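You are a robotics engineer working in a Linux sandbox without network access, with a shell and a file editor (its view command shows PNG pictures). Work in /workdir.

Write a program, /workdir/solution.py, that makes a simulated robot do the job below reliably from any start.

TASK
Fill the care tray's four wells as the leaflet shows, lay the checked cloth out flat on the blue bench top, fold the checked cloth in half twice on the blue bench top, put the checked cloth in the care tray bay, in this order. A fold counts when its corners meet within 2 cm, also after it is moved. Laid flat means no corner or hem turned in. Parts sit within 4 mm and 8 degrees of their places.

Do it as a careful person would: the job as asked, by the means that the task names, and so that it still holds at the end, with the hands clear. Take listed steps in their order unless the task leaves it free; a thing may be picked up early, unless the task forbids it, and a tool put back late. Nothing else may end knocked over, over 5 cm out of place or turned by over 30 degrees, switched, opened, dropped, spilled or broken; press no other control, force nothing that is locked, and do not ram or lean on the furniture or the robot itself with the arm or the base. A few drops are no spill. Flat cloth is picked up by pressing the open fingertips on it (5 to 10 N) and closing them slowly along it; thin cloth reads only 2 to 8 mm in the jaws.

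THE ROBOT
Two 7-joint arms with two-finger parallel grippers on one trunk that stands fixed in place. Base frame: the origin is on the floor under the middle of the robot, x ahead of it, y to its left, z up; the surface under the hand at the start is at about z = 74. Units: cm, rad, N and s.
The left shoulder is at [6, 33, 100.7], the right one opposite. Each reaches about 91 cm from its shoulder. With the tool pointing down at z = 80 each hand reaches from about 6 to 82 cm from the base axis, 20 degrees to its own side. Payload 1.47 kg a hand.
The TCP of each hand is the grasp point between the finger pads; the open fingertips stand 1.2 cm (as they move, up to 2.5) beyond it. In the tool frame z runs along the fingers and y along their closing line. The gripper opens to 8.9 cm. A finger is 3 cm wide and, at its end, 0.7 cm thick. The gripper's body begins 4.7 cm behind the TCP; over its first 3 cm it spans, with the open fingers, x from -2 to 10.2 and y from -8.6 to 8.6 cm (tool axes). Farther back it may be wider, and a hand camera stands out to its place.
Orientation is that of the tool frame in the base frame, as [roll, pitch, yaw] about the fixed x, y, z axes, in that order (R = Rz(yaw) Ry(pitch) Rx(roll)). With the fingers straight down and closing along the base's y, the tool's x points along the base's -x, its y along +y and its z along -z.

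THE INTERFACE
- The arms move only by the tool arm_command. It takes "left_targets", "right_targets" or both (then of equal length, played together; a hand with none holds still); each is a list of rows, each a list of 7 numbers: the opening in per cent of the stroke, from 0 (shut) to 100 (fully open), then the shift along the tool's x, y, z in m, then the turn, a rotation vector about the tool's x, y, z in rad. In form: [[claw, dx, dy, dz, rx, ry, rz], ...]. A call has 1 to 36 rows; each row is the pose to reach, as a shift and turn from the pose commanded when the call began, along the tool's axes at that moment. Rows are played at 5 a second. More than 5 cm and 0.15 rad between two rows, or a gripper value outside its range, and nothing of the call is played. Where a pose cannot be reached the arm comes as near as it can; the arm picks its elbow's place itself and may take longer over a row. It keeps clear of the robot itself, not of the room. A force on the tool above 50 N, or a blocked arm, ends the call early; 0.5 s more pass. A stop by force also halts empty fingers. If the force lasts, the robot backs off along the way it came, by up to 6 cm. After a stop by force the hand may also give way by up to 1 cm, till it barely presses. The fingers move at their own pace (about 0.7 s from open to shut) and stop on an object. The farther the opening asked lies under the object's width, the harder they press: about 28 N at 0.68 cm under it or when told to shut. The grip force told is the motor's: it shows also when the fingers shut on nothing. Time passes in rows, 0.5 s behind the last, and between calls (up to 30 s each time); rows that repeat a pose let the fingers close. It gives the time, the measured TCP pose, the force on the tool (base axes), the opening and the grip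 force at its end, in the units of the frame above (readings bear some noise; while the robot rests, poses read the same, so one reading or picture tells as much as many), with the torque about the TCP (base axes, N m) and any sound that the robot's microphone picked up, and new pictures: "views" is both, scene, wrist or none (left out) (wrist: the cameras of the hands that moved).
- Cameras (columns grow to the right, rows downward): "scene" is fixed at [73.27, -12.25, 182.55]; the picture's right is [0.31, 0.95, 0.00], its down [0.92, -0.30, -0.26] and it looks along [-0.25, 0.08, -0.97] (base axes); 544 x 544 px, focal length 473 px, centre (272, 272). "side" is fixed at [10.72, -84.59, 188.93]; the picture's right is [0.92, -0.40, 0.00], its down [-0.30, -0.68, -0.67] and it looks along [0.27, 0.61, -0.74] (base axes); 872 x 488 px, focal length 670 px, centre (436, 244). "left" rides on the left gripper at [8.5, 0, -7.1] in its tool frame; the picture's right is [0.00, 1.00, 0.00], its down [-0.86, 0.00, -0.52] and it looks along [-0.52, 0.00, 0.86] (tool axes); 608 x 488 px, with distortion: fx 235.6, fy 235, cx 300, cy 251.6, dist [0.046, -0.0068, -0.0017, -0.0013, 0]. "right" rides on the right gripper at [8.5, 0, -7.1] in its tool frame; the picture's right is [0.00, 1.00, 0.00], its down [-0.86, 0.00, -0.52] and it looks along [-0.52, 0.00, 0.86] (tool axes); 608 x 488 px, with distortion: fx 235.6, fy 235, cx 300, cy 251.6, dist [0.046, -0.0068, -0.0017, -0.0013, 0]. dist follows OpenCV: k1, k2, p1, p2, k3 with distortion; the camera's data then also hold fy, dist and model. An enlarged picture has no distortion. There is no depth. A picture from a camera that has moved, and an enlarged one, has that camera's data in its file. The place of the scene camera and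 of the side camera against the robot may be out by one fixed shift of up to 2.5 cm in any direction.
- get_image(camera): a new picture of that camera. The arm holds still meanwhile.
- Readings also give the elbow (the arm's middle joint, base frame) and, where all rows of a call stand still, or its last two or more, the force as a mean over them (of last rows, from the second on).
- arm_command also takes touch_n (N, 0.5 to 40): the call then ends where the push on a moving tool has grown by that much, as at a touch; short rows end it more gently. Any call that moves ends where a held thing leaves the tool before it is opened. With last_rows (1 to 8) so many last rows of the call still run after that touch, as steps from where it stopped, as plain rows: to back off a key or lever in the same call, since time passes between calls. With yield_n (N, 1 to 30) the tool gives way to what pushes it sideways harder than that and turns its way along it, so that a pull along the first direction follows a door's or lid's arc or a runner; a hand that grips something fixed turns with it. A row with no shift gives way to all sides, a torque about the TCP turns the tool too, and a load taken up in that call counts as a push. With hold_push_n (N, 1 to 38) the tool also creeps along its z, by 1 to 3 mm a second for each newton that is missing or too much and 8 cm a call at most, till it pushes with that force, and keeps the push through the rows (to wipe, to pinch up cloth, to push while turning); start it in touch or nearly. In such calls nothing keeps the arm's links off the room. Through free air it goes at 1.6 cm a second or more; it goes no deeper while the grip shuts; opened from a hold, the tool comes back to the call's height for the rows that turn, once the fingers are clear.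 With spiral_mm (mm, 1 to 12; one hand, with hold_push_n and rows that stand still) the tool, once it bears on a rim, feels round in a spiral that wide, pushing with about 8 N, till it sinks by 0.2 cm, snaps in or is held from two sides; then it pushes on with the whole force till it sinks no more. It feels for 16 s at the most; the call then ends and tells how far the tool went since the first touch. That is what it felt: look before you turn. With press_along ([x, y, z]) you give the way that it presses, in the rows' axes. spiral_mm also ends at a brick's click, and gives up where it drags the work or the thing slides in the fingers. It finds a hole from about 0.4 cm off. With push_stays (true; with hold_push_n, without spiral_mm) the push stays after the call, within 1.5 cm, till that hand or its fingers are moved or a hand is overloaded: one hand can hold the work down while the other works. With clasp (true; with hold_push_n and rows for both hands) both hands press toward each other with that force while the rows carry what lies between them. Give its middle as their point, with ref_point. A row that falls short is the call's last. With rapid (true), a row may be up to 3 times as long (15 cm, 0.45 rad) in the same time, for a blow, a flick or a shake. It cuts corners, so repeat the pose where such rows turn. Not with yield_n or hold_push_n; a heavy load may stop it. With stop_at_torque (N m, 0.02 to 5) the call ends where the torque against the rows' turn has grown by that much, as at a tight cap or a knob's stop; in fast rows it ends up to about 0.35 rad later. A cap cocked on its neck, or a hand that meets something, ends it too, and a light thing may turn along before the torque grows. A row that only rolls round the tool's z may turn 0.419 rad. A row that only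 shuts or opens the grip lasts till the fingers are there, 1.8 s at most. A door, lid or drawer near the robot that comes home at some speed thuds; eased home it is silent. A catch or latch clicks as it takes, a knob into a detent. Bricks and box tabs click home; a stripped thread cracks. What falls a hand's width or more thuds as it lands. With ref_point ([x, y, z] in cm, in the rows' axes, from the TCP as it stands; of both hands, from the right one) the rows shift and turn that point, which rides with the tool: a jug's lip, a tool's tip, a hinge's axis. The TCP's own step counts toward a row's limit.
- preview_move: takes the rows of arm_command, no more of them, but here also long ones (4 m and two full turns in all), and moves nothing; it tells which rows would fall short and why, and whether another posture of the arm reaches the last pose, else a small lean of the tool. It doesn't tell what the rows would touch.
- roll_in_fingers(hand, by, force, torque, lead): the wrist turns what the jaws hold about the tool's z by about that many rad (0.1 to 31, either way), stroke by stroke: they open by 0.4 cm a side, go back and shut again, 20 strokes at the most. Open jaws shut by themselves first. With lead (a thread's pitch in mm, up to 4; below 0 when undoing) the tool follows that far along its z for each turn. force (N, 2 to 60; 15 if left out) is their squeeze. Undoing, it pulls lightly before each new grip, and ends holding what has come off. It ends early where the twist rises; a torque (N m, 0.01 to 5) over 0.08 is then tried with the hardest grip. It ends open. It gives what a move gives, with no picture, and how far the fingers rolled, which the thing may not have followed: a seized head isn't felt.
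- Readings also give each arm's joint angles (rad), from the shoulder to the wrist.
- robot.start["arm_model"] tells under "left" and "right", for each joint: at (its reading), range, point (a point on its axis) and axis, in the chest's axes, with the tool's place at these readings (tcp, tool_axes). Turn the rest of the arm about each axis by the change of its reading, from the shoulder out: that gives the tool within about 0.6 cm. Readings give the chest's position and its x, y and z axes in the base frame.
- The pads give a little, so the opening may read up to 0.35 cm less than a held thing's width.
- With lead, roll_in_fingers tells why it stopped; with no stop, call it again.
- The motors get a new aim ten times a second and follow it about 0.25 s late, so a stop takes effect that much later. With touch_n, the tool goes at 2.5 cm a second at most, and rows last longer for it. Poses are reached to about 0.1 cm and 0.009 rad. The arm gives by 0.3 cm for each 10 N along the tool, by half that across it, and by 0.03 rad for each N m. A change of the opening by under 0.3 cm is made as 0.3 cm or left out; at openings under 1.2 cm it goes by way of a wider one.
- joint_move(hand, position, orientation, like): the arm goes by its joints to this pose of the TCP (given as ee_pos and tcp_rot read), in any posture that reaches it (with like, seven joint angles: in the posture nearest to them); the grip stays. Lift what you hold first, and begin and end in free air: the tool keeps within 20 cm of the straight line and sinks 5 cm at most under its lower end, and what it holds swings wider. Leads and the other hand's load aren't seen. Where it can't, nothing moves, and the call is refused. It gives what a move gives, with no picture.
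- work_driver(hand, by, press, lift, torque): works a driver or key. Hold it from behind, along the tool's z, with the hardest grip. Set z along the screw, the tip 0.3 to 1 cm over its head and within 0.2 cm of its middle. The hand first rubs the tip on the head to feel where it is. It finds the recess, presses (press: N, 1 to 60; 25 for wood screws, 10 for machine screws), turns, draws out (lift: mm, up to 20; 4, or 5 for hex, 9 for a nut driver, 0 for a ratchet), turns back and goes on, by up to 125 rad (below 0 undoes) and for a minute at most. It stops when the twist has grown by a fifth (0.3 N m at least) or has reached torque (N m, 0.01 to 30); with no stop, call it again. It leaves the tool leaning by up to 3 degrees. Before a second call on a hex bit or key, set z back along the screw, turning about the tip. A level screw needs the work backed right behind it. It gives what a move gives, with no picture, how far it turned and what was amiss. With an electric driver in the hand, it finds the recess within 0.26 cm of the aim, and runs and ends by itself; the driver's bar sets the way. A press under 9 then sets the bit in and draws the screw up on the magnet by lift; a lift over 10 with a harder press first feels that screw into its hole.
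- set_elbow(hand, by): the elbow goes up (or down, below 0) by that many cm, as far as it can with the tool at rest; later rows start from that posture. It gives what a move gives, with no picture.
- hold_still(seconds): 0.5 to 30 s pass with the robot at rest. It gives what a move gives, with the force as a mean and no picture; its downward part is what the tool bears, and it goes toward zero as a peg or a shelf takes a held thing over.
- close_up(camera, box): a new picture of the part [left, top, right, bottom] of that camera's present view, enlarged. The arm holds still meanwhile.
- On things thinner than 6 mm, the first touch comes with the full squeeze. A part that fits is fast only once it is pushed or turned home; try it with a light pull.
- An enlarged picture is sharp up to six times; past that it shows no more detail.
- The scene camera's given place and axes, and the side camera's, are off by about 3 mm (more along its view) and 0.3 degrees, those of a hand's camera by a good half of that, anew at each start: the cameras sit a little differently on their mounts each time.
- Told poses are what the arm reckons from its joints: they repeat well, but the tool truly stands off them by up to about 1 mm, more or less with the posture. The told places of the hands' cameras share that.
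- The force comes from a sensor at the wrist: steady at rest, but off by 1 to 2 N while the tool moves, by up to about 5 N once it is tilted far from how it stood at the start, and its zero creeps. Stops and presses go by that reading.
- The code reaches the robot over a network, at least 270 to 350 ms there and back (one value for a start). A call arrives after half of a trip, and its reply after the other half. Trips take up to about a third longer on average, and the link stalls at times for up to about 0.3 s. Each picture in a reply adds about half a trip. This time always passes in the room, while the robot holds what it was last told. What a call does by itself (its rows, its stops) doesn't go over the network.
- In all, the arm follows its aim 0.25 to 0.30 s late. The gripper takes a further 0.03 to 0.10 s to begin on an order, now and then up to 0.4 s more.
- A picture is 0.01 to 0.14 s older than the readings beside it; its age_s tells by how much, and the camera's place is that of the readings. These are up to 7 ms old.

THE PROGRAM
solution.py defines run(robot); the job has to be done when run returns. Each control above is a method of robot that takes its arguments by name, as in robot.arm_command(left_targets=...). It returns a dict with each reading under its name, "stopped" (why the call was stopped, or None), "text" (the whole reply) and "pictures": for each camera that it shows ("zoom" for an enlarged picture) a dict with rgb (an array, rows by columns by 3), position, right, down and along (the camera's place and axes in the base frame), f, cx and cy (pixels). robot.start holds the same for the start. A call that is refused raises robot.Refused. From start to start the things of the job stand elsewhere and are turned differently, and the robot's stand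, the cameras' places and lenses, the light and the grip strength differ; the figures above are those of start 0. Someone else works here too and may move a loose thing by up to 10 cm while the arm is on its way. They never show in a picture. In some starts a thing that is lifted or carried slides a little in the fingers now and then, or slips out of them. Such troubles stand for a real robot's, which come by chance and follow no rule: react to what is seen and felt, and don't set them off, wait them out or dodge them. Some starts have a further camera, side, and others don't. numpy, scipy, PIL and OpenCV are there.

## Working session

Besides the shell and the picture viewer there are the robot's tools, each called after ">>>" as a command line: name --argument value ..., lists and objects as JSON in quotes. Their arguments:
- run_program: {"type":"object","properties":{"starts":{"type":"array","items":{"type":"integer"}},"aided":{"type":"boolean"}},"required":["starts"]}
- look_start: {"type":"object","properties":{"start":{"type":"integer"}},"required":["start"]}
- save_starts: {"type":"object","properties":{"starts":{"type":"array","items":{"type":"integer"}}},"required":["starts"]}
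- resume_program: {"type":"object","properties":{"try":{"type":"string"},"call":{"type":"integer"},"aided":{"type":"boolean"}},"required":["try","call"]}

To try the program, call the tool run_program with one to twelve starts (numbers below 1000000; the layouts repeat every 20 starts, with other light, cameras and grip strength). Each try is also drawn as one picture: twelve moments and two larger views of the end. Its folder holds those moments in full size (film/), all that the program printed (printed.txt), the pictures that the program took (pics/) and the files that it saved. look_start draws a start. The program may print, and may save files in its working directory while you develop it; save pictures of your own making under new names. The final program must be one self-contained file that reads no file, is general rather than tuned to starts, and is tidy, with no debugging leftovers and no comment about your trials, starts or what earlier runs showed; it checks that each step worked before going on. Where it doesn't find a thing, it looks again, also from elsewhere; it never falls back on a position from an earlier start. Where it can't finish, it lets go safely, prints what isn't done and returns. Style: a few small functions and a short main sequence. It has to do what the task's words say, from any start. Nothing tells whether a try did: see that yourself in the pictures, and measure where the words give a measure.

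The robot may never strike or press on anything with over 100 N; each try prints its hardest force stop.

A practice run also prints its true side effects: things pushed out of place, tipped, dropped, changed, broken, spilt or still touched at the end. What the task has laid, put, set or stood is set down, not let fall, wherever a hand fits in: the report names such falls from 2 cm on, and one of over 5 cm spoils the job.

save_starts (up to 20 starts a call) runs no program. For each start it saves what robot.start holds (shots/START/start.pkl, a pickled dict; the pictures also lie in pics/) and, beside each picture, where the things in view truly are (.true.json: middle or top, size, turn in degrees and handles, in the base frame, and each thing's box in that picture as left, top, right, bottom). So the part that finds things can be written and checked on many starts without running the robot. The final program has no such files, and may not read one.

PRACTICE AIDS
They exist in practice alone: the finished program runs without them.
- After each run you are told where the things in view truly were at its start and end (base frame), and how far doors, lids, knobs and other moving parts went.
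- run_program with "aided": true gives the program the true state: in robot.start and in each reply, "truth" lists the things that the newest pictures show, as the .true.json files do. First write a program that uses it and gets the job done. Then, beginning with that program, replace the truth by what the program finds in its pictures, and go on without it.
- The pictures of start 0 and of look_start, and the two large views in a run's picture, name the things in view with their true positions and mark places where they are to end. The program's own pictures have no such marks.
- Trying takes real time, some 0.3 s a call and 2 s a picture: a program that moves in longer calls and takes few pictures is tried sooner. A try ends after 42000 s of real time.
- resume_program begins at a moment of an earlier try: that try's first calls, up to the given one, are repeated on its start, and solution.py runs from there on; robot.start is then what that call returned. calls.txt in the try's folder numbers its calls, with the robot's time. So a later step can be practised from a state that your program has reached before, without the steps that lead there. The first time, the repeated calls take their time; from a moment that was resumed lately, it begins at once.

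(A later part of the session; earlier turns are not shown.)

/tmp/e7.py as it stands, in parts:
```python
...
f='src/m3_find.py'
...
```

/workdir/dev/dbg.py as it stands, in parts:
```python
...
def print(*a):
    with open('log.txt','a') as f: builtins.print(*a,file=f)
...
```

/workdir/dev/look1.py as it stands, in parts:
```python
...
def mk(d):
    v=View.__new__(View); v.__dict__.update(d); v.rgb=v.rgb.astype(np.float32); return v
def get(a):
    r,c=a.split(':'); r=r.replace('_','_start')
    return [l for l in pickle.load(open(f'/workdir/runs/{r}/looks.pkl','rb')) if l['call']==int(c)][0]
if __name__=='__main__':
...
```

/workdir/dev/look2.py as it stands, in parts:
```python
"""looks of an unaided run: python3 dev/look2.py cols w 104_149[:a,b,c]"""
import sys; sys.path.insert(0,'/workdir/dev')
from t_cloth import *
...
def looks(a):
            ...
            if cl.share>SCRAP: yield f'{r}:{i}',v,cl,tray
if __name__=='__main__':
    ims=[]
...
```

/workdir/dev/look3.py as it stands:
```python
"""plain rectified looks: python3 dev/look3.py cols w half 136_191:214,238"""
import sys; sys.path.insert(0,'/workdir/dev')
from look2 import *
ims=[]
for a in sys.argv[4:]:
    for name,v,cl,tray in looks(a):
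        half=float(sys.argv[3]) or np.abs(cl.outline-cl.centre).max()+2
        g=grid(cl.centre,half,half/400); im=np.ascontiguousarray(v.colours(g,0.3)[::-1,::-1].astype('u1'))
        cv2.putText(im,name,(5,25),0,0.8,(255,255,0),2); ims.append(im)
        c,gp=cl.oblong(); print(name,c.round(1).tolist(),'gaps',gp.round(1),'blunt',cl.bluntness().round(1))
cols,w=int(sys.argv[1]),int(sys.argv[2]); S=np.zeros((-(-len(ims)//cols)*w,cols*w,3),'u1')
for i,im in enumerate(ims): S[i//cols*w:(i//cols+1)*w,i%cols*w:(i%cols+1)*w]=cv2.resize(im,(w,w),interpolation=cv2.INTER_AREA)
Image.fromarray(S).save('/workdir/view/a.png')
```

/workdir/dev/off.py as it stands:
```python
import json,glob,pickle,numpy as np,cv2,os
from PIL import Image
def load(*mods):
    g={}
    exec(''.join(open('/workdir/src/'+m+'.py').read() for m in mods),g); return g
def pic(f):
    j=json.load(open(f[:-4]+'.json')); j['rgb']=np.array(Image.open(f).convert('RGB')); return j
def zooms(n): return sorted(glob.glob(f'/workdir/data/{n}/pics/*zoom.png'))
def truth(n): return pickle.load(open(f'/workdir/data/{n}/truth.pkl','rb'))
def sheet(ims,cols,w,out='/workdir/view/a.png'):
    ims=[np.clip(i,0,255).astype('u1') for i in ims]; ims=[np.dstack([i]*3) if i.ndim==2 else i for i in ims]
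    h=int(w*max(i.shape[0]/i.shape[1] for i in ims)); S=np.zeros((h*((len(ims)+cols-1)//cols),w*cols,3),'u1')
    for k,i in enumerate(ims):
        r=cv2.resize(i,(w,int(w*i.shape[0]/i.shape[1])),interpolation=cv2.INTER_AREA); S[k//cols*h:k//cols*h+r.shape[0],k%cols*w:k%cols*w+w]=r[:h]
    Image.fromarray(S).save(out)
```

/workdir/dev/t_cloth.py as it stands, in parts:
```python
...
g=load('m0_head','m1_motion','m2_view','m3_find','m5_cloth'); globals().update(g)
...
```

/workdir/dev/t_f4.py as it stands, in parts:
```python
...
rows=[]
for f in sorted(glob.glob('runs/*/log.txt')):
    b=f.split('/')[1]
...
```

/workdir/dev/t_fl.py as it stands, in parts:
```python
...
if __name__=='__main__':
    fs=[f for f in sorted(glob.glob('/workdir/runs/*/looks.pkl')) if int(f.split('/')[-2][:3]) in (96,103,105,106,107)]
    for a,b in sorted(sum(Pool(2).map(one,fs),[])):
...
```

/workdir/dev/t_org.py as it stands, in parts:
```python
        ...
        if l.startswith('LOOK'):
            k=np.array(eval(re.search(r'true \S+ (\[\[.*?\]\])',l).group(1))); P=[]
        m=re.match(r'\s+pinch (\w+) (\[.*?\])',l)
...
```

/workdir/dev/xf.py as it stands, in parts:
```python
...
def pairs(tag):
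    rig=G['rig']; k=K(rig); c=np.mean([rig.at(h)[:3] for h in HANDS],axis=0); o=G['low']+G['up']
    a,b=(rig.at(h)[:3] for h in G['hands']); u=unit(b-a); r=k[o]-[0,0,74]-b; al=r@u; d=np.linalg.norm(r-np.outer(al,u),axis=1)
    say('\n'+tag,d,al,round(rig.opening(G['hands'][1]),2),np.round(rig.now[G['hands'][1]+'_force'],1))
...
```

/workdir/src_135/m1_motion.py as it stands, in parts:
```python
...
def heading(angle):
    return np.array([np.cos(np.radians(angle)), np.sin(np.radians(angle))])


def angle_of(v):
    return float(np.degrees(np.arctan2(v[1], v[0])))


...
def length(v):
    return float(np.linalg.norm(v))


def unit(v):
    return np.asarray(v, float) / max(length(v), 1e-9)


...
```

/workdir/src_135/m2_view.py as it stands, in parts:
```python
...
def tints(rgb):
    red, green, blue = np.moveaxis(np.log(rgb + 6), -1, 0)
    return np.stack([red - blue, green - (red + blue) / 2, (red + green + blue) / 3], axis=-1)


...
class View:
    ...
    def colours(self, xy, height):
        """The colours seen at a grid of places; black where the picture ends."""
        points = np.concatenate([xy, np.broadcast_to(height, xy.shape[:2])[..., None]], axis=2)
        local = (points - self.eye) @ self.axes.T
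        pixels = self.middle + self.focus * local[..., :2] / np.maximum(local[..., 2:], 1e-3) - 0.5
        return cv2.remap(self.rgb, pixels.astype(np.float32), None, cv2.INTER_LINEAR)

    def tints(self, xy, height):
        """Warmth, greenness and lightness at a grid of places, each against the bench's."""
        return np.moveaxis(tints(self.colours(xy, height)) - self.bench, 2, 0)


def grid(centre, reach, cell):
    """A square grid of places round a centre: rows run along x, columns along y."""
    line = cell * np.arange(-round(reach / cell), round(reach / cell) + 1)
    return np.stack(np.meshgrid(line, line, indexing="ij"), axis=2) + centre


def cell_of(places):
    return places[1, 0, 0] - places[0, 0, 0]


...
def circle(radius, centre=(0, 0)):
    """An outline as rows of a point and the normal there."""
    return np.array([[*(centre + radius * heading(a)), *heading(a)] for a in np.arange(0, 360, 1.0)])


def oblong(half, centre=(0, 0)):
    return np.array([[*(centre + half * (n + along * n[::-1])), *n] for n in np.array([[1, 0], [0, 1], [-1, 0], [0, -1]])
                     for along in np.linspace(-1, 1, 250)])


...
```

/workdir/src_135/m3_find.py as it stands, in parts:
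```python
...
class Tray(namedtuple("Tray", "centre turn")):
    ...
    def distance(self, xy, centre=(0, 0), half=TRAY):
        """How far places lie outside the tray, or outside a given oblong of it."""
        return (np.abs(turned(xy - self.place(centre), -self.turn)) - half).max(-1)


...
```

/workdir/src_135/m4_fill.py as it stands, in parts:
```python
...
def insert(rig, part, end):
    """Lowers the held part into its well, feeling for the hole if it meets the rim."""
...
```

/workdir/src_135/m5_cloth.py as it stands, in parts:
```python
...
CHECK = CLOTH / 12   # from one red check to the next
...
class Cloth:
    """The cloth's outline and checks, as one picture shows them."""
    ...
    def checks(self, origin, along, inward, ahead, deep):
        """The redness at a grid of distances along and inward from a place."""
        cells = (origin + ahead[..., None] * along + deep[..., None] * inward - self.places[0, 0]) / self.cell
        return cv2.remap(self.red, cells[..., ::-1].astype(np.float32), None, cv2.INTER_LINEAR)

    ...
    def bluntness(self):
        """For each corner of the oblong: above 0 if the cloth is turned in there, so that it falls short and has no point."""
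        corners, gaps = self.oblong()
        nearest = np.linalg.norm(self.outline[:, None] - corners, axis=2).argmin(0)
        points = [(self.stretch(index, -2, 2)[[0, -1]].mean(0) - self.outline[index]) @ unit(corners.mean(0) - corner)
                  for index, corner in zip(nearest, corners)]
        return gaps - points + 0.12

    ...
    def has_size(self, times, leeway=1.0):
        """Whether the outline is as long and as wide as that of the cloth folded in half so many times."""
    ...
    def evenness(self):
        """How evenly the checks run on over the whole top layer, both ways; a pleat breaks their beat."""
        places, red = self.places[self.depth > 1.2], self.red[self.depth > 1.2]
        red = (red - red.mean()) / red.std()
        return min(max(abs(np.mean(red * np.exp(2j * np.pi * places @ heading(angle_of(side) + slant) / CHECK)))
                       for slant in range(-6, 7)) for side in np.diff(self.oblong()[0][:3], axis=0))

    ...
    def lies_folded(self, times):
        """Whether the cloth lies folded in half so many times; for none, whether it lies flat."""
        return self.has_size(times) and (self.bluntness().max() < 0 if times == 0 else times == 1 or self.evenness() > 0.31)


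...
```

View /workdir/view/a.png

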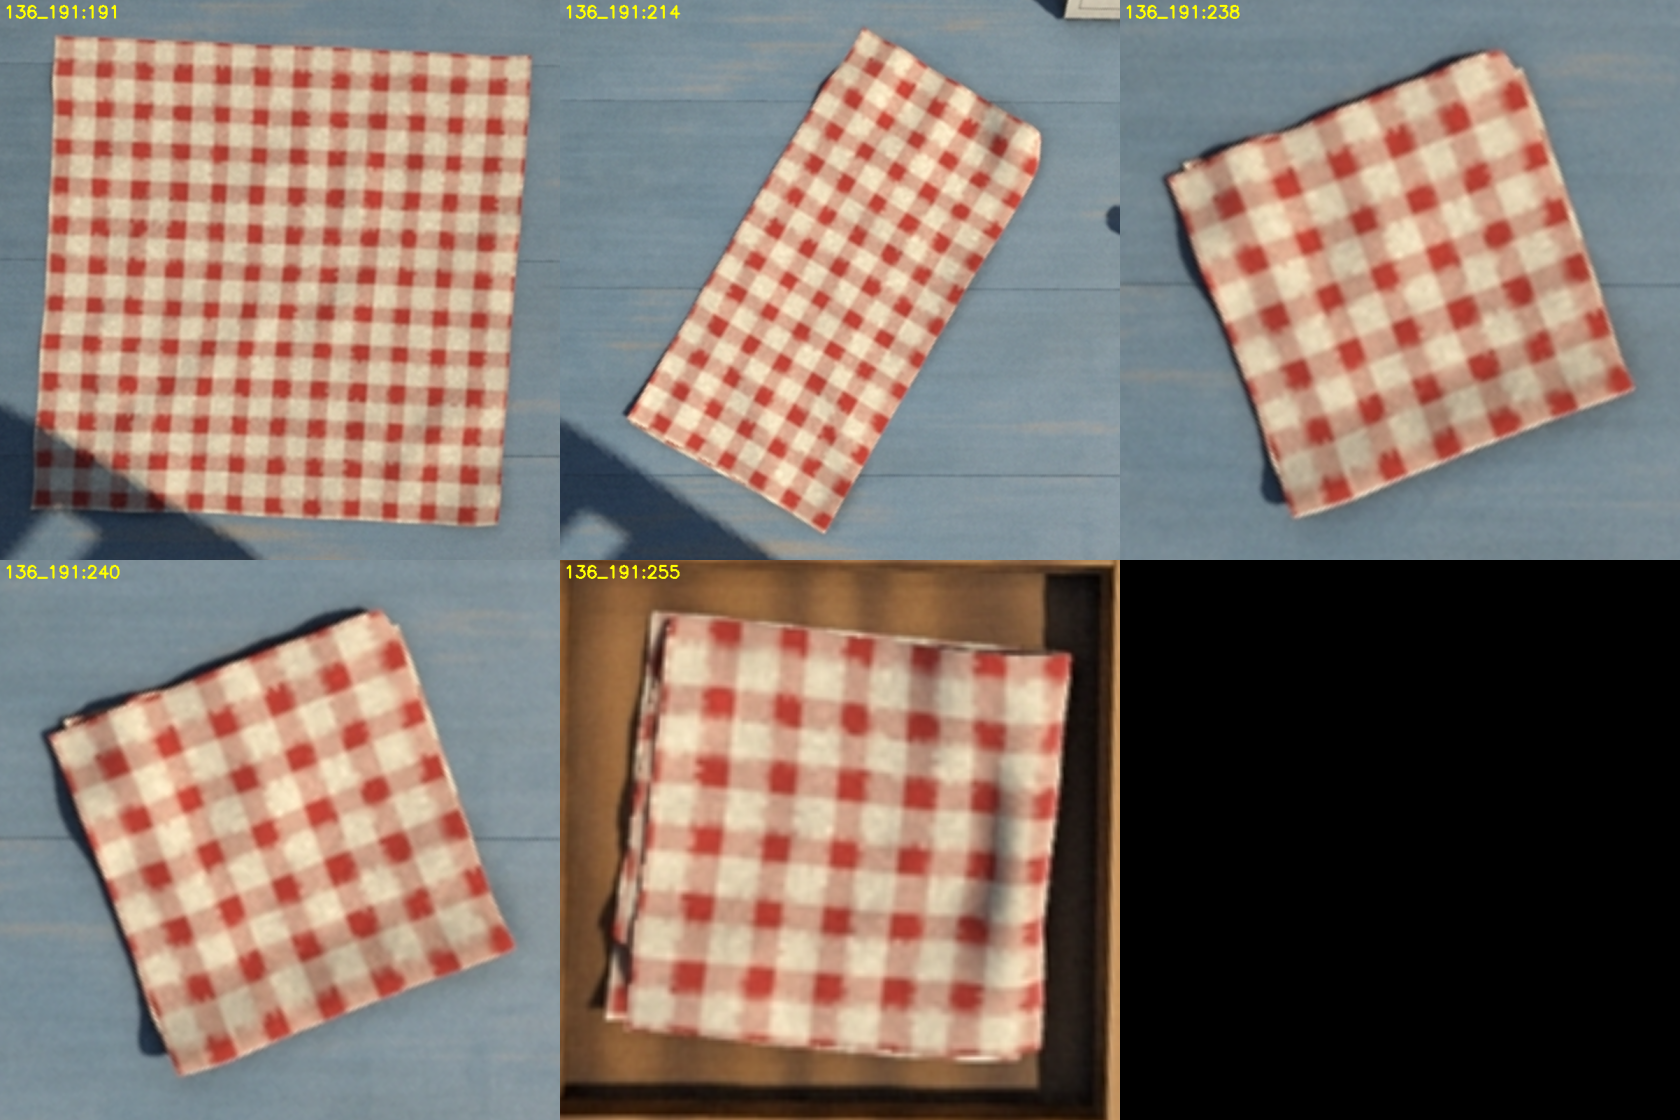

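```bash
cd /workdir; python3 dev/look3.py 4 420 0 136_188:561,579,590,601,623,647,649,665; grep -n "class View" -A62 src/m2_view.py; grep -n "def snapshot" -A22 src/*.py; grep -n "def vantage" -A10 src/*.py
```

```text
136_188:561 [[39.6, -8.9], [73.0, -12.3], [76.5, 20.8], [43.1, 24.7]] gaps [0.2 0.3 0.1 1.6] blunt [-0.9 -0.8 -1.   1.5]
136_188:579 [[37.2, -5.9], [70.8, -9.9], [74.2, 23.8], [42.3, 25.5]] gaps [0.7 0.3 0.5 1.1] blunt [-0.4 -0.8 -0.6  0.5]
136_188:590 [[40.3, -5.3], [73.6, -9.9], [78.2, 23.5], [45.1, 27.4]] gaps [0.2 0.3 0.3 1.2] blunt [-0.9 -0.8 -0.9  0.5]
136_188:601 [[38.9, -5.5], [72.1, -9.8], [76.7, 23.3], [43.3, 27.8]] gaps [0.2 0.2 0.2 0.4] blunt [-1.  -0.8 -0.9 -0.6]
136_188:623 [[41.4, 8.5], [50.1, -6.3], [79.4, 10.6], [70.6, 25.4]] gaps [0.3 0.2 0.4 0.2] blunt [-0.7 -0.8 -0.6 -0.9]
136_188:647 [[45.9, 15.8], [45.7, -0.9], [62.9, -0.5], [63.1, 16.6]] gaps [0.2 0.3 0.6 0.9] blunt [-0.9 -0.7 -0.2  0.1]
136_188:649 [[45.7, 15.6], [45.5, -0.8], [62.9, -0.6], [62.8, 16.8]] gaps [0.3 0.2 0.7 1.2] blunt [-0.8 -0.8 -0.   0.7]
136_188:665 [[45.2, -41.1], [61.6, -41.3], [61.7, -24.3], [44.2, -24.1]] gaps [0.3 0.3 0.5 1. ] blunt [-0.6 -0.8 -0.5  0.4]
15:class View:
16-    """An enlarged picture together with its camera."""
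17-
18-    def __init__(self, picture, shift=(0, 0, 0)):
19-        self.rgb = picture["rgb"].astype(np.float32)
20-        self.eye = np.array(picture["position"]) - [0, 0, BENCH_Z] + shift
21-        self.axes = np.array([picture[name] for name in ("right", "down", "along")])
22-        self.focus, self.middle = picture["f"], np.array([picture["cx"], picture["cy"]])
23-        seen = tints(self.rgb[::4, ::4]).reshape(-1, 3)
24-        plain = (np.abs(seen[:, 1]) < 0.09) & (seen[:, 2] > 3.3)
25-        blue = seen[plain & (seen[:, 0] < np.clip(np.median(seen[:, 0]) + 0.08, -0.03, 0.2))]
26-        self.bench = np.median(blue if len(blue) else seen, axis=0)
27-
28-    def colours(self, xy, height):
29-        """The colours seen at a grid of places; black where the picture ends."""
30-        points = np.concatenate([xy, np.broadcast_to(height, xy.shape[:2])[..., None]], axis=2)
31-        local = (points - self.eye) @ self.axes.T
32-        pixels = self.middle + self.focus * local[..., :2] / np.maximum(local[..., 2:], 1e-3) - 0.5
33-        return cv2.remap(self.rgb, pixels.astype(np.float32), None, cv2.INTER_LINEAR)
34-
35-    def tints(self, xy, height):
36-        """Warmth, greenness and lightness at a grid of places, each against the bench's."""
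37-        return np.moveaxis(tints(self.colours(xy, height)) - self.bench, 2, 0)
38-
39-
40-def grid(centre, reach, cell):
41-    """A square grid of places round a centre: rows run along x, columns along y."""
42-    line = cell * np.arange(-round(reach / cell), round(reach / cell) + 1)
43-    return np.stack(np.meshgrid(line, line, indexing="ij"), axis=2) + centre
44-
45-
46-def cell_of(places):
47-    return places[1, 0, 0] - places[0, 0, 0]
48-
49-
50-def snapshot(rig, hand, centre, reach, height=0):
51-    """An enlarged picture of a round patch, from where the hand is."""
52-    position, axes = rig.pose(hand)
53-    rim = np.array([[*(centre + reach * heading(a)), BENCH_Z + height] for a in range(0, 360, 15)])
54-    local = ((rim - position) @ axes - LENS) @ LENS_AXES.T
55-    lens = rig.robot.start["pictures"][hand]
56-    pixels = [lens["cx"], lens["cy"]] + lens["f"] * local[:, :2] / np.maximum(local[:, 2:], 1)
57-    size = np.array(lens["rgb"].shape[1::-1])
58-    box = np.r_[np.clip(pixels.min(0), 0, size - 40), np.clip(pixels.max(0), 40, size)]
59-    picture = rig.call("close_up", camera=hand, box=box.astype(int).tolist())["pictures"]["zoom"]
60-    return View(picture, axes @ rig.lens_error[hand])
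61-
62-
63-def vantage(xy, height, yaw, grip, tilt=0):
64-    """The spot that puts a hand's camera straight over a place; a tilt turns it to face down."""
65-    s = spot(xy, height, yaw, grip, tilt * heading(yaw))
66-    position, axes = tool_pose(s)
67-    s[:2] += xy - (position + axes @ LENS)[:2]
68-    return s
69-
70-
71-def circle(radius, centre=(0, 0)):
72-    """An outline as rows of a point and the normal there."""
73-    return np.array([[*(centre + radius * heading(a)), *heading(a)] for a in np.arange(0, 360, 1.0)])
74-
75-
76-def oblong(half, centre=(0, 0)):
77-    return np.array([[*(centre + half * (n + along * n[::-1])), *n] for n in np.array([[1, 0], [0, 1], [-1, 0], [0, -1]])
src/m2_view.py:50:def snapshot(rig, hand, centre, reach, height=0):
src/m2_view.py-51-    """An enlarged picture of a round patch, from where the hand is."""
src/m2_view.py-52-    position, axes = rig.pose(hand)
src/m2_view.py-53-    rim = np.array([[*(centre + reach * heading(a)), BENCH_Z + height] for a in range(0, 360, 15)])
src/m2_view.py-54-    local = ((rim - position) @ axes - LENS) @ LENS_AXES.T
src/m2_view.py-55-    lens = rig.robot.start["pictures"][hand]
src/m2_view.py-56-    pixels = [lens["cx"], lens["cy"]] + lens["f"] * local[:, :2] / np.maximum(local[:, 2:], 1)
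src/m2_view.py-57-    size = np.array(lens["rgb"].shape[1::-1])
src/m2_view.py-58-    box = np.r_[np.clip(pixels.min(0), 0, size - 40), np.clip(pixels.max(0), 40, size)]
src/m2_view.py-59-    picture = rig.call("close_up", camera=hand, box=box.astype(int).tolist())["pictures"]["zoom"]
src/m2_view.py-60-    return View(picture, axes @ rig.lens_error[hand])
src/m2_view.py-61-
src/m2_view.py-62-
src/m2_view.py-63-def vantage(xy, height, yaw, grip, tilt=0):
src/m2_view.py-64-    """The spot that puts a hand's camera straight over a place; a tilt turns it to face down."""
src/m2_view.py-65-    s = spot(xy, height, yaw, grip, tilt * heading(yaw))
src/m2_view.py-66-    position, axes = tool_pose(s)
src/m2_view.py-67-    s[:2] += xy - (position + axes @ LENS)[:2]
src/m2_view.py-68-    return s
src/m2_view.py-69-
src/m2_view.py-70-
src/m2_view.py-71-def circle(radius, centre=(0, 0)):
src/m2_view.py-72-    """An outline as rows of a point and the normal there."""
src/m2_view.py:63:def vantage(xy, height, yaw, grip, tilt=0):
src/m2_view.py-64-    """The spot that puts a hand's camera straight over a place; a tilt turns it to face down."""
src/m2_view.py-65-    s = spot(xy, height, yaw, grip, tilt * heading(yaw))
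src/m2_view.py-66-    position, axes = tool_pose(s)
src/m2_view.py-67-    s[:2] += xy - (position + axes @ LENS)[:2]
src/m2_view.py-68-    return s
src/m2_view.py-69-
src/m2_view.py-70-
src/m2_view.py-71-def circle(radius, centre=(0, 0)):
src/m2_view.py-72-    """An outline as rows of a point and the normal there."""
src/m2_view.py-73-    return np.array([[*(centre + radius * heading(a)), *heading(a)] for a in np.arange(0, 360, 1.0)])
```

View /workdir/view/a.png

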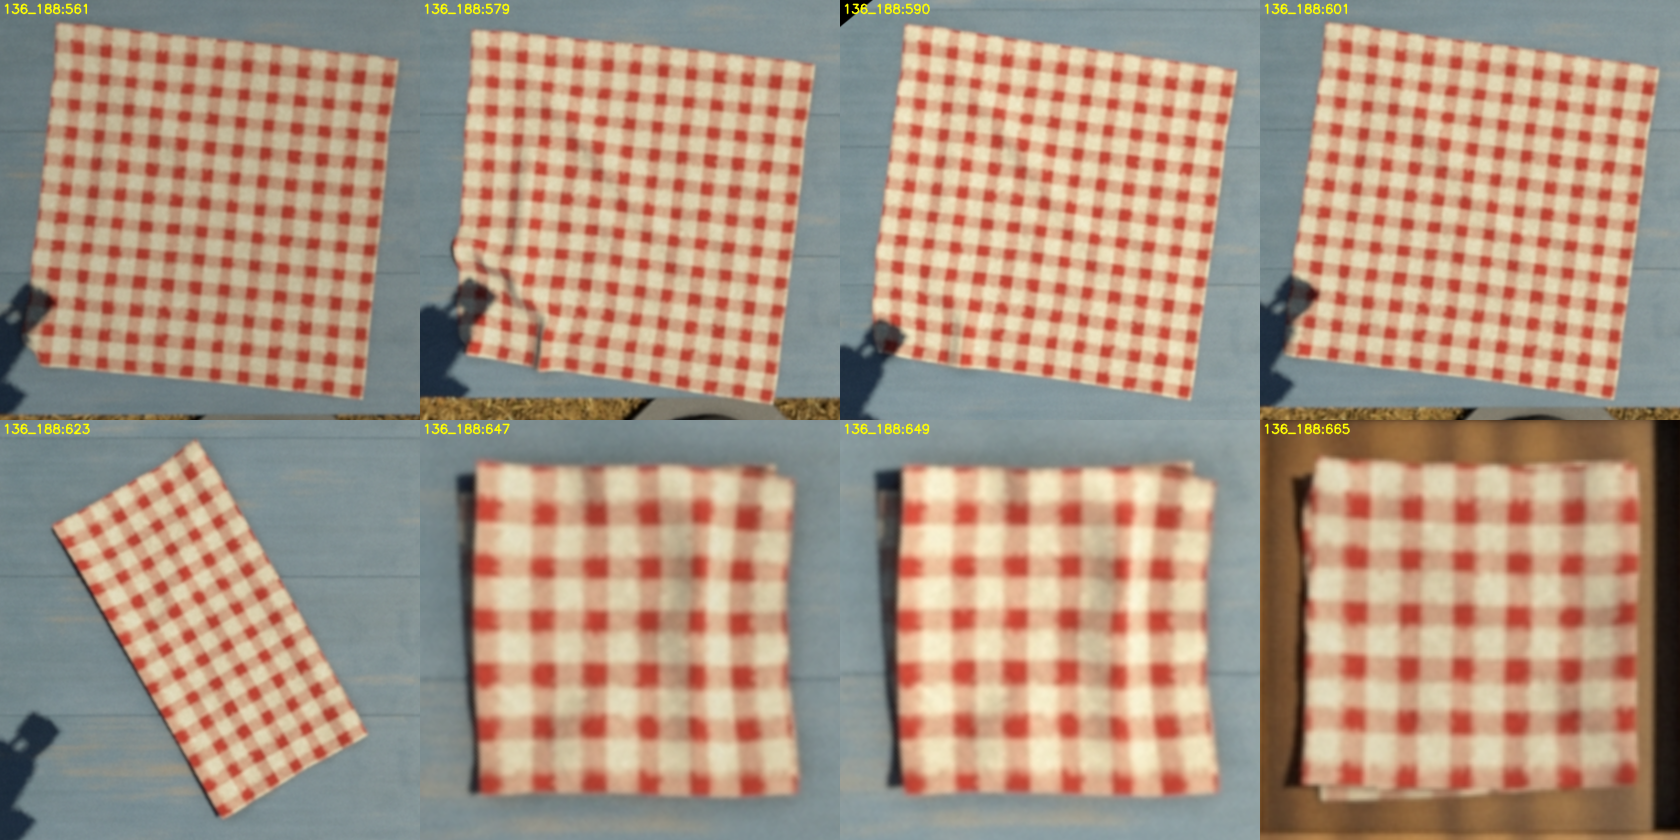

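```bash
cd /workdir; cat dev/t_cloth.py | head -40; cat dev/look1.py; cat > dev/pairs.py <<'E'
"""collect stereo pairs (consecutive looks without contact in between) -> view/pairs.pkl"""
import sys; sys.path.insert(0,'/workdir/dev')
from look2 import *
import pickle,os,re,ast
from multiprocessing import Pool
def one(d):
    a=os.path.basename(d).replace('_start','_'); out=[]; L=list(looks(a))
    tr=[ast.literal_eval(re.search(r'\[\[.*?\]\]',l).group(0)) for l in open(d+'/log.txt') if l.startswith('LOOK')] if os.path.exists(d+'/log.txt') else None
    lk=pickle.load(open(d+'/looks.pkl','rb')) if tr else []
    for (n1,v1,c1,t),(n2,v2,c2,_) in zip(L,L[1:]):
        if int(n2.split(':')[1])-int(n1.split(':')[1])<=3 and length(v1.eye-v2.eye)>9:
            kind=2 if c1.has_size(2,1.5) and c1.evenness()>.25 else 1 if c1.lies_folded(1) else 0 if c1.lies_folded(0) else None
            if kind is None: continue
            k=[x['true'] for x in lk if length(x['pic']['eye'][:2]-v2.eye[:2])<0.8 and x['pic']['rgb'].shape==v2.rgb.shape and np.abs(x['pic']['rgb']-v2.rgb).mean()<0.5]
            out.append(dict(name=n1,kind=kind,v=[dict(v.__dict__,rgb=v.rgb.astype('u1')) for v in (v1,v2)],centre=c1.centre,tray=tuple(t),true=k[0] if k else None))
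    return out
if __name__=='__main__':
    old=pickle.load(open('/workdir/view/pairs.pkl','rb')) if os.path.exists('/workdir/view/pairs.pkl') else []
    ds=[d for b in sys.argv[1:] for d in sorted(glob.glob(f'/workdir/runs/{b}_*'))]
    P=old+sum(Pool(2).map(one,ds),[]); pickle.dump(P,open('/workdir/view/pairs.pkl','wb'))
    print(len(P),[sum(p['kind']==k for p in P) for k in (0,1,2)],sum(p['true'] is not None for p in P))
E
time python3 dev/pairs.py 107 108 126 135 136
```

```text
import sys; sys.path.insert(0,'/workdir/dev')
from off import *
g=load('m0_head','m1_motion','m2_view','m3_find','m5_cloth'); globals().update(g)
def draw(v,c,r,tag,true=None,tray=((0,-200),0)):
    P=grid(c,r,0.1); cl=Cloth(v,P,Tray(np.array(tray[0]),tray[1]),tray[0][0]-17.7)
    im=(255*(v.colours(P,0.2)/255)**0.7)[::-1,::-1].astype('u1').copy()
    px=lambda p:(int((c[1]+r-p[1])*10),int((c[0]+r-p[0])*10))
    cv2.putText(im,tag+' %d%%'%(cl.share*100),(3,16),0,.6,(255,255,0),2)
    if cl.share<=SCRAP: return im
    cv2.polylines(im,[np.array([px(p) for p in cl.outline])],True,(0,255,0),1)
    for k in true if true is not None else []: cv2.circle(im,px(k),6,(255,0,255),2)
    for i,a in cl.tips():
        hs=cl.corner(i); h=hs[0]; col=(255,255,0) if h.sure>0.5 else (0,0,0)
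        cv2.putText(im,'%.1f%s%s'%(h.sure,'-+'[int(h.kind>0)],'-+'[int(h.side>0)]),(px(h.xy)[0]-20,px(h.xy)[1]-6),0,.55,col,2)
        if h.sure>0.5:
            for way,hh in zip((1,-1),hs):
                e,run=cl.hem_end(i,way,hh.kind)
                if e: cv2.line(im,px(hh.xy+.5*hh.inward),px(e.xy+.5*e.inward),(0,255,255),2)
    return im
def centre_of(v):
    d=v.axes.T@np.r_[(np.array(v.rgb.shape[1::-1])/2-v.middle)/v.focus,1]; return v.eye[:2]+d[:2]*v.eye[2]/-d[2]
if __name__=='__main__':
    ims=[]
    for f in '005_start0/pics/027 006_start0/pics/049 008_start0/pics/088 009_start0/pics/114 017_start0/pics/108 017_start0/pics/151 017_start0/pics/192 018_start0/pics/110 018_start0/pics/117 025_start0/pics/138'.split():
        v=View(pic(f'/workdir/runs/{f}_zoom.png')); ims.append(draw(v,centre_of(v),26,f[:3]))
    for n in (0,2,3,4,5,6,11,14,16,19):
        T=truth(n); v=View(pic(zooms(n)[1])); ims.append(draw(v,np.array(T['checked cloth']['centre'][:2]),20,str(n),T['checked cloth']['own_corners']))
    sheet(ims,5,370)
import sys; sys.path.insert(0,'/workdir/dev')
from t_cloth import *
def mk(d):
    v=View.__new__(View); v.__dict__.update(d); v.rgb=v.rgb.astype(np.float32); return v
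def get(a):
    r,c=a.split(':'); r=r.replace('_','_start')
    return [l for l in pickle.load(open(f'/workdir/runs/{r}/looks.pkl','rb')) if l['call']==int(c)][0]
if __name__=='__main__':
    ims=[]; cols=int(sys.argv[1]); w=int(sys.argv[2])
    for a in sys.argv[3:]:
        l=get(a); ims.append(draw(mk(l['pic']),np.array(l['centre']),23,a,l['true'],l.get('tray',((0,-200),0))))
    sheet(ims,cols,w)
106 [37, 0, 69] 50
real	2m41.974s
user	4m32.612s
sys	0m12.606s
```

```bash
cd /workdir; cat > dev/t_rel.py <<'E'
import sys; sys.path.insert(0,'/workdir/dev')
from look1 import *
from PIL import Image
P=pickle.load(open('/workdir/view/pairs.pkl','rb'))
def relief0(v1,v2,places,sig=0.45):
    hs=np.arange(-1,4,0.1); cell=cell_of(places); costs=[]
    for h in hs:
        a,b=(v.tints(places,h) for v in (v1,v2))
        d=(a[0]/4-a[1])-(b[0]/4-b[1]); e=a[2]-b[2]
        costs.append(cv2.GaussianBlur((np.abs(d)+0.3*np.abs(e-np.median(e))).astype(np.float32),(0,0),sig/cell))
    return hs[np.argmin(costs,0)]
if __name__=='__main__':
    ims=[]
    for p in P:
        if p['kind']!=int(sys.argv[1]) or not p['name'].startswith(tuple(sys.argv[2:])): continue
        v1,v2=map(mk,p['v']); r=12.5 if p['kind']==2 else 22; pl=grid(p['centre'],r,0.1); cl=Cloth(v1,pl,Tray(*p['tray']),0)
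        H=relief0(v1,v2,pl); base=np.percentile(H[cl.depth>1],20)
        col=cv2.applyColorMap(np.clip((H-base+0.3)/2.5*255,0,255).astype('u1'),cv2.COLORMAP_TURBO)[...,::-1]
        im=np.where(cl.depth[...,None]>0,col,40)[::-1,::-1].astype('u1').copy(); c=p['centre']
        cv2.putText(im,p['name']+' %.1f'%base,(3,16),0,.55,(255,255,255),2)
        if p['true'] is not None:
            for k in p['true']: cv2.circle(im,(int((c[1]+r-k[1])*10),int((c[0]+r-k[0])*10)),3,(255,255,255),1)
            cv2.putText(im,'m%.1f z%.1f'%(spatial.distance.pdist(p['true']).max(),p['true'][:,2].max()-74),(3,len(im)-6),0,.55,(255,255,255),2)
        ims.append(im)
    sheet(ims,7,240)
E
time python3 dev/t_rel.py 2 108 135 136
```

```text
real	0m16.794s
user	0m16.492s
sys	0m0.443s
```

View /workdir/view/a.png

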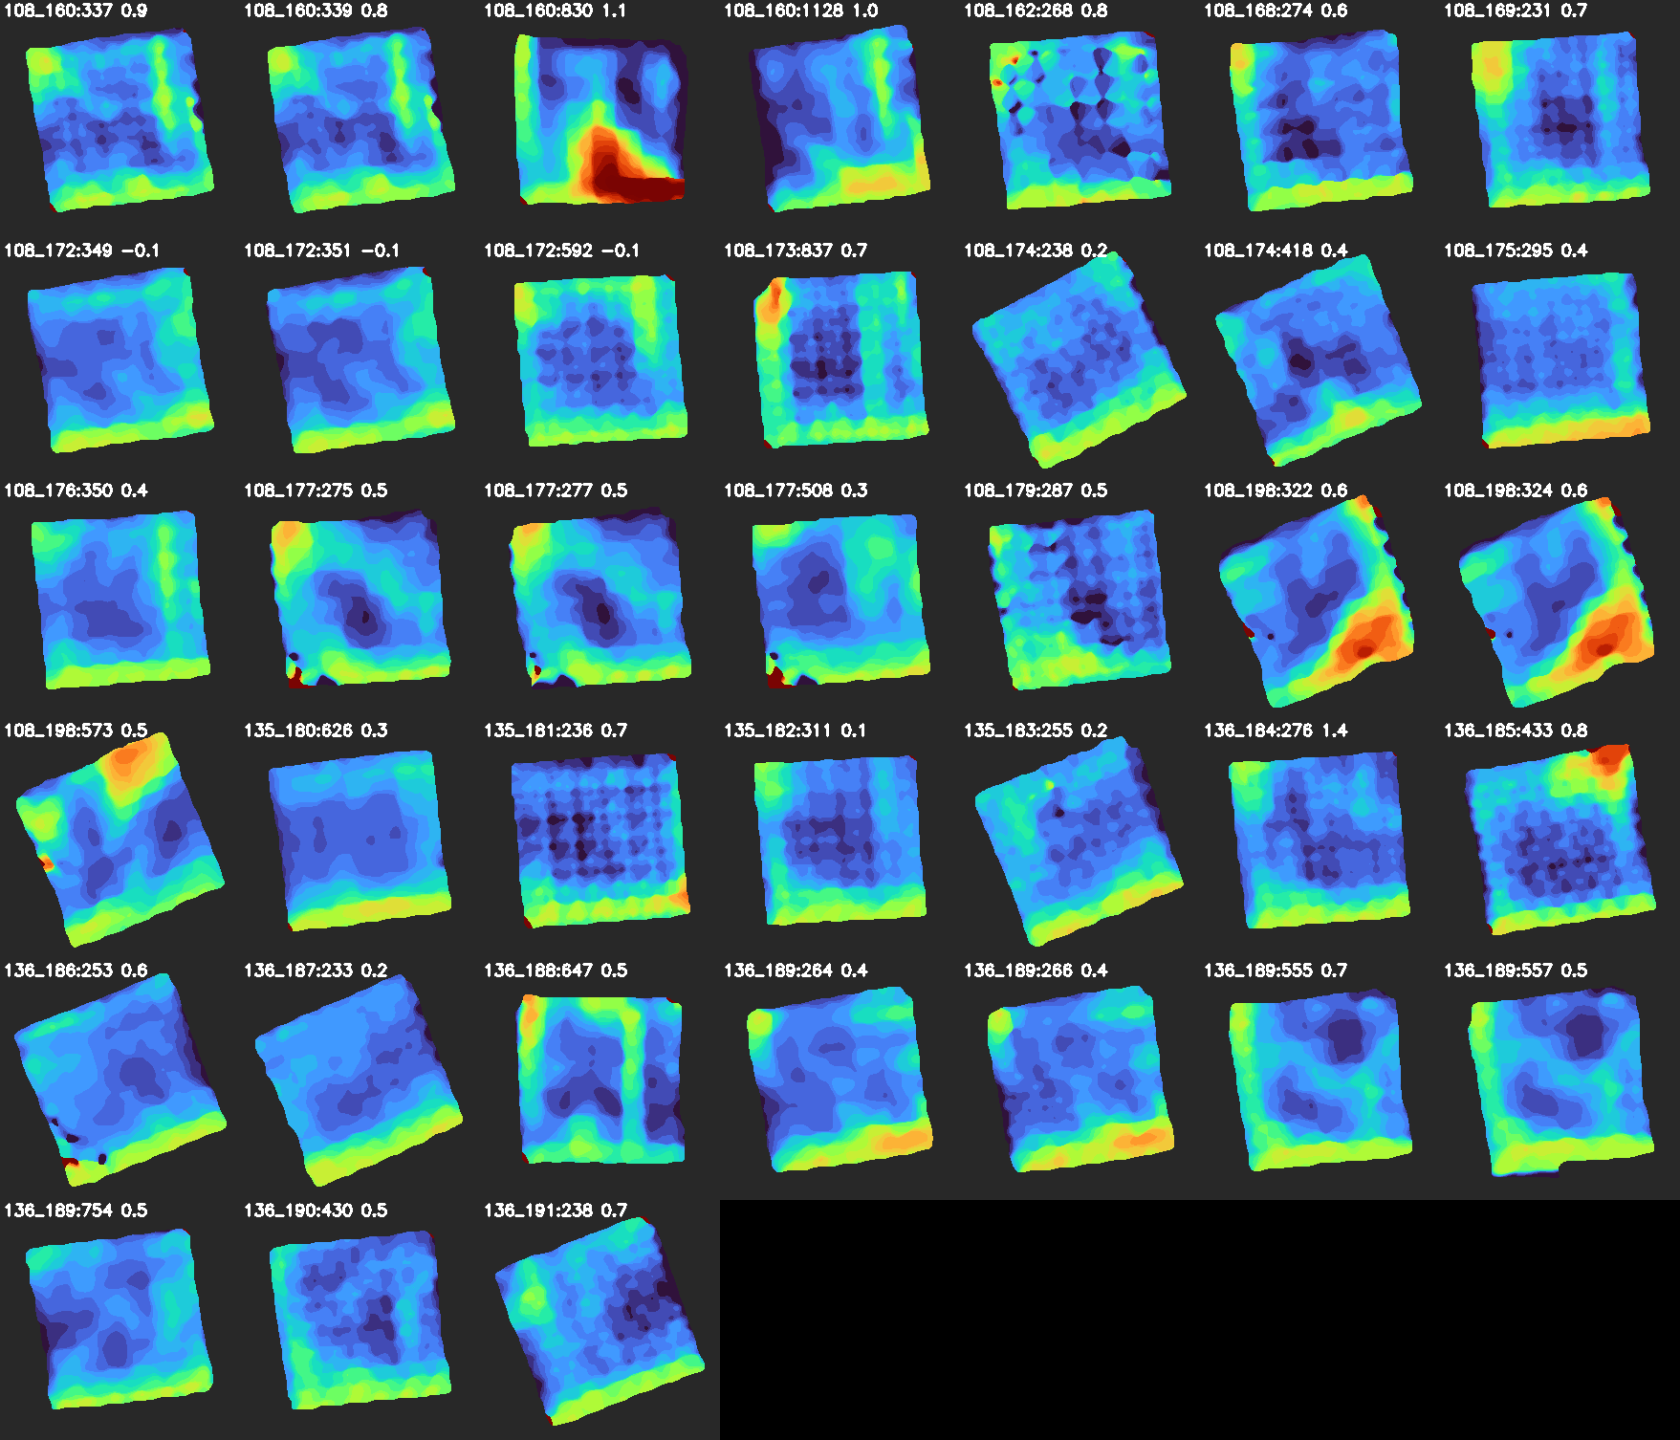

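```bash
cd /workdir; cat > dev/t_f1.py <<'E'
import sys; sys.path.insert(0,'/workdir/dev')
from look1 import *
import glob
from multiprocessing import Pool
def one(f):
    out=[]
    try: L=pickle.load(open(f,'rb'))
    except Exception: return out
    prev=None
    for l in L:
        k=l['true']; was,prev=prev,l['op']
        if l['op'] is None or was is None or was<0.97 or not 0.47<l['op']<0.56 or 'tray' not in l: continue
        cl=Cloth(mk(l['pic']),grid(l['centre'],24,.1),Tray(*l['tray']),0)
        if not cl.lies_folded(1): continue
        side=angle_of(cl.centre-k[:,:2].mean(0)); c,g=cl.oblong(); b=cl.bluntness()
        ahead, deep = np.meshgrid(*[np.arange(0.5, 3, 0.1)] * 2)
        for i in np.argsort(c@heading(side))[:2]:
            j=np.argsort(np.linalg.norm(k[:,:2]-c[i],axis=1))[:2]
            sides = unit(c[i - 1] - c[i]), unit(c[i - 3] - c[i])
            outer, inner = (cl.checks(c[i], *sides, ahead + s, deep + s) for s in (0, CHECK))
            fl=np.abs(outer - inner)[ahead + deep < 3.45].mean()/cl.red[cl.depth>1].std()
            out.append((round(length(k[j[0]]-k[j[1]]),1),f.split('/')[-2].replace('start','')+':%d'%l['call'],j.tolist(),(k[j,2]-74).round(1).tolist(),np.linalg.norm(k[j,:2]-c[i],axis=1).round(1).tolist(),'gap %.1f'%g[i],round(b[i],1),'flaw %.2f'%fl))
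    return out
if __name__=='__main__':
    R=sorted(sum(Pool(2).map(one,sorted(glob.glob('/workdir/runs/*/looks.pkl'))),[])); pickle.dump(R,open('/workdir/view/f1.pkl','wb'))
    print(len(R),np.percentile([r[0] for r in R],[50,75,90,95]))
    for r in R:
        if r[0]>1.4 or r[6]>0: print(*r)
E
time python3 dev/t_f1.py; python3 dev/look3.py 3 560 0 108_162:224,245,268 107_157 | grep -E "162" 
```

```text
272 [0.6   0.8   1.3   2.245]
0.7 084_101:306 [0, 1] [0.1, 0.3] [0.8, 1.1] gap 0.9 0.1 flaw 0.45
1.5 054_75:368 [2, 3] [0.1, 0.5] [0.4, 1.3] gap 0.5 -0.4 flaw 0.60
1.5 103_123:321 [2, 1] [0.1, 1.2] [0.5, 0.9] gap 0.5 -0.4 flaw 0.19
1.6 054_75:504 [0, 1] [0.7, 1.8] [0.5, 1.5] gap 0.5 -0.5 flaw 0.57
1.6 084_101:306 [3, 2] [0.1, 1.6] [1.0, 1.0] gap 0.7 -0.3 flaw 0.11
1.6 107_153:209 [2, 3] [0.1, 1.6] [0.3, 0.8] gap 0.5 -0.5 flaw 0.16
1.7 054_61:371 [2, 3] [0.1, 1.2] [0.4, 1.3] gap 0.4 -0.6 flaw 0.52
1.7 054_72:425 [0, 1] [0.1, 1.7] [0.6, 0.9] gap 0.6 -0.2 flaw 0.65
1.7 084_93:533 [2, 1] [0.1, 1.2] [0.7, 1.5] gap 0.6 -0.3 flaw 0.57
2.2 122_149:34 [0, 3] [0.1, 2.1] [0.6, 1.2] gap 0.6 -0.3 flaw 0.25
2.3 119_162:35 [2, 3] [0.1, 0.1] [0.5, 2.8] gap 0.6 -0.3 flaw 0.12
2.4 120_149:35 [0, 3] [0.1, 2.1] [0.4, 1.4] gap 0.6 -0.4 flaw 0.15
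2.5 064_89:386 [0, 1] [0.6, 2.1] [1.1, 2.6] gap 1.0 0.1 flaw 0.94
2.5 111_162:20 [2, 3] [0.1, 0.1] [0.3, 2.8] gap 0.5 -0.5 flaw 0.20
2.5 113_162:20 [2, 3] [0.1, 0.1] [0.4, 2.8] gap 0.5 -0.5 flaw 0.20
2.5 126_214:582 [2, 1] [0.1, 2.1] [0.5, 1.9] gap 0.7 -0.2 flaw 0.20
2.6 106_149:20 [0, 3] [0.1, 2.2] [0.5, 1.7] gap 0.5 -0.4 flaw 0.12
2.7 105_149:20 [0, 3] [0.1, 2.2] [0.4, 1.8] gap 0.5 -0.4 flaw 0.13
2.8 064_81:438 [2, 1] [0.2, 0.1] [0.3, 3.0] gap 0.4 -0.6 flaw 0.10
2.9 107_157:197 [0, 1] [0.1, 0.7] [0.3, 3.1] gap 0.4 -0.6 flaw 0.94
2.9 107_158:378 [0, 3] [0.7, 0.1] [0.4, 3.3] gap 0.3 -0.7 flaw 0.17
2.9 112_158:20 [0, 3] [0.2, 0.1] [0.7, 3.4] gap 0.6 -0.4 flaw 0.39
3.1 084_93:303 [2, 1] [0.1, 0.1] [0.4, 3.4] gap 0.3 -0.7 flaw 0.11
3.2 045_50:436 [2, 3] [0.2, 0.1] [0.4, 3.3] gap 0.4 -0.5 flaw 0.10
108_162:268 [[38.7, 22.3], [40.1, 5.4], [57.5, 7.2], [55.8, 24.6]] gaps [0.1 0.2 0.5 0.4] blunt [-1.2 -0.9 -0.5 -0.7]
real	0m19.267s
user	0m33.734s
sys	0m2.774s
```

```bash
cd /workdir; python3 dev/t_rel.py 2 107 126; cp view/a.png view/b.png; cat > dev/t_z.py <<'E'
import sys; sys.path.insert(0,'/workdir/dev')
from look2 import *
ims=[]
for a,c in (('136_188:601',(43.3,27.8)),('136_188:603',(43.3,27.8)),('136_188:623',(50.1,-6.3)),('136_188:623',(79.4,10.6)),('136_188:647',(62.9,-.5)),('136_188:649',(62.9,-.5)),('136_188:665',(61.7,-24.3))):
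    for name,v,cl,tray in looks(a):
        c=np.array(c)+2*unit(cl.centre-c)
        im=np.ascontiguousarray(v.colours(grid(c,4.5,.025),0.3)[::-1,::-1].astype('u1')); cv2.putText(im,name,(5,25),0,0.7,(255,255,0),2); ims.append(im); print(name,v.rgb.shape,v.focus,v.eye.round(1))
im=np.array(Image.open('/workdir/runs/136_start188/film.png').convert('RGB'))[600:,700:1100]; ims.append(im)
sheet(ims,4,400)
E
python3 dev/t_z.py
```

```text
136_188:601 (486, 608, 3) 371.5 [52.6  3.3 47.5]
136_188:603 (486, 608, 3) 401.2 [40.1 -5.4 47.5]
136_188:623 (486, 608, 3) 371.5 [53.6  3.6 47.6]
136_188:623 (486, 608, 3) 371.5 [53.6  3.6 47.6]
136_188:647 (486, 608, 3) 371.5 [50.7  3.5 47.5]
136_188:649 (486, 608, 3) 369.8 [60.  12.1 47.5]
136_188:665 (486, 608, 3) 368.2 [ 44.5 -33.4  47.4]
```

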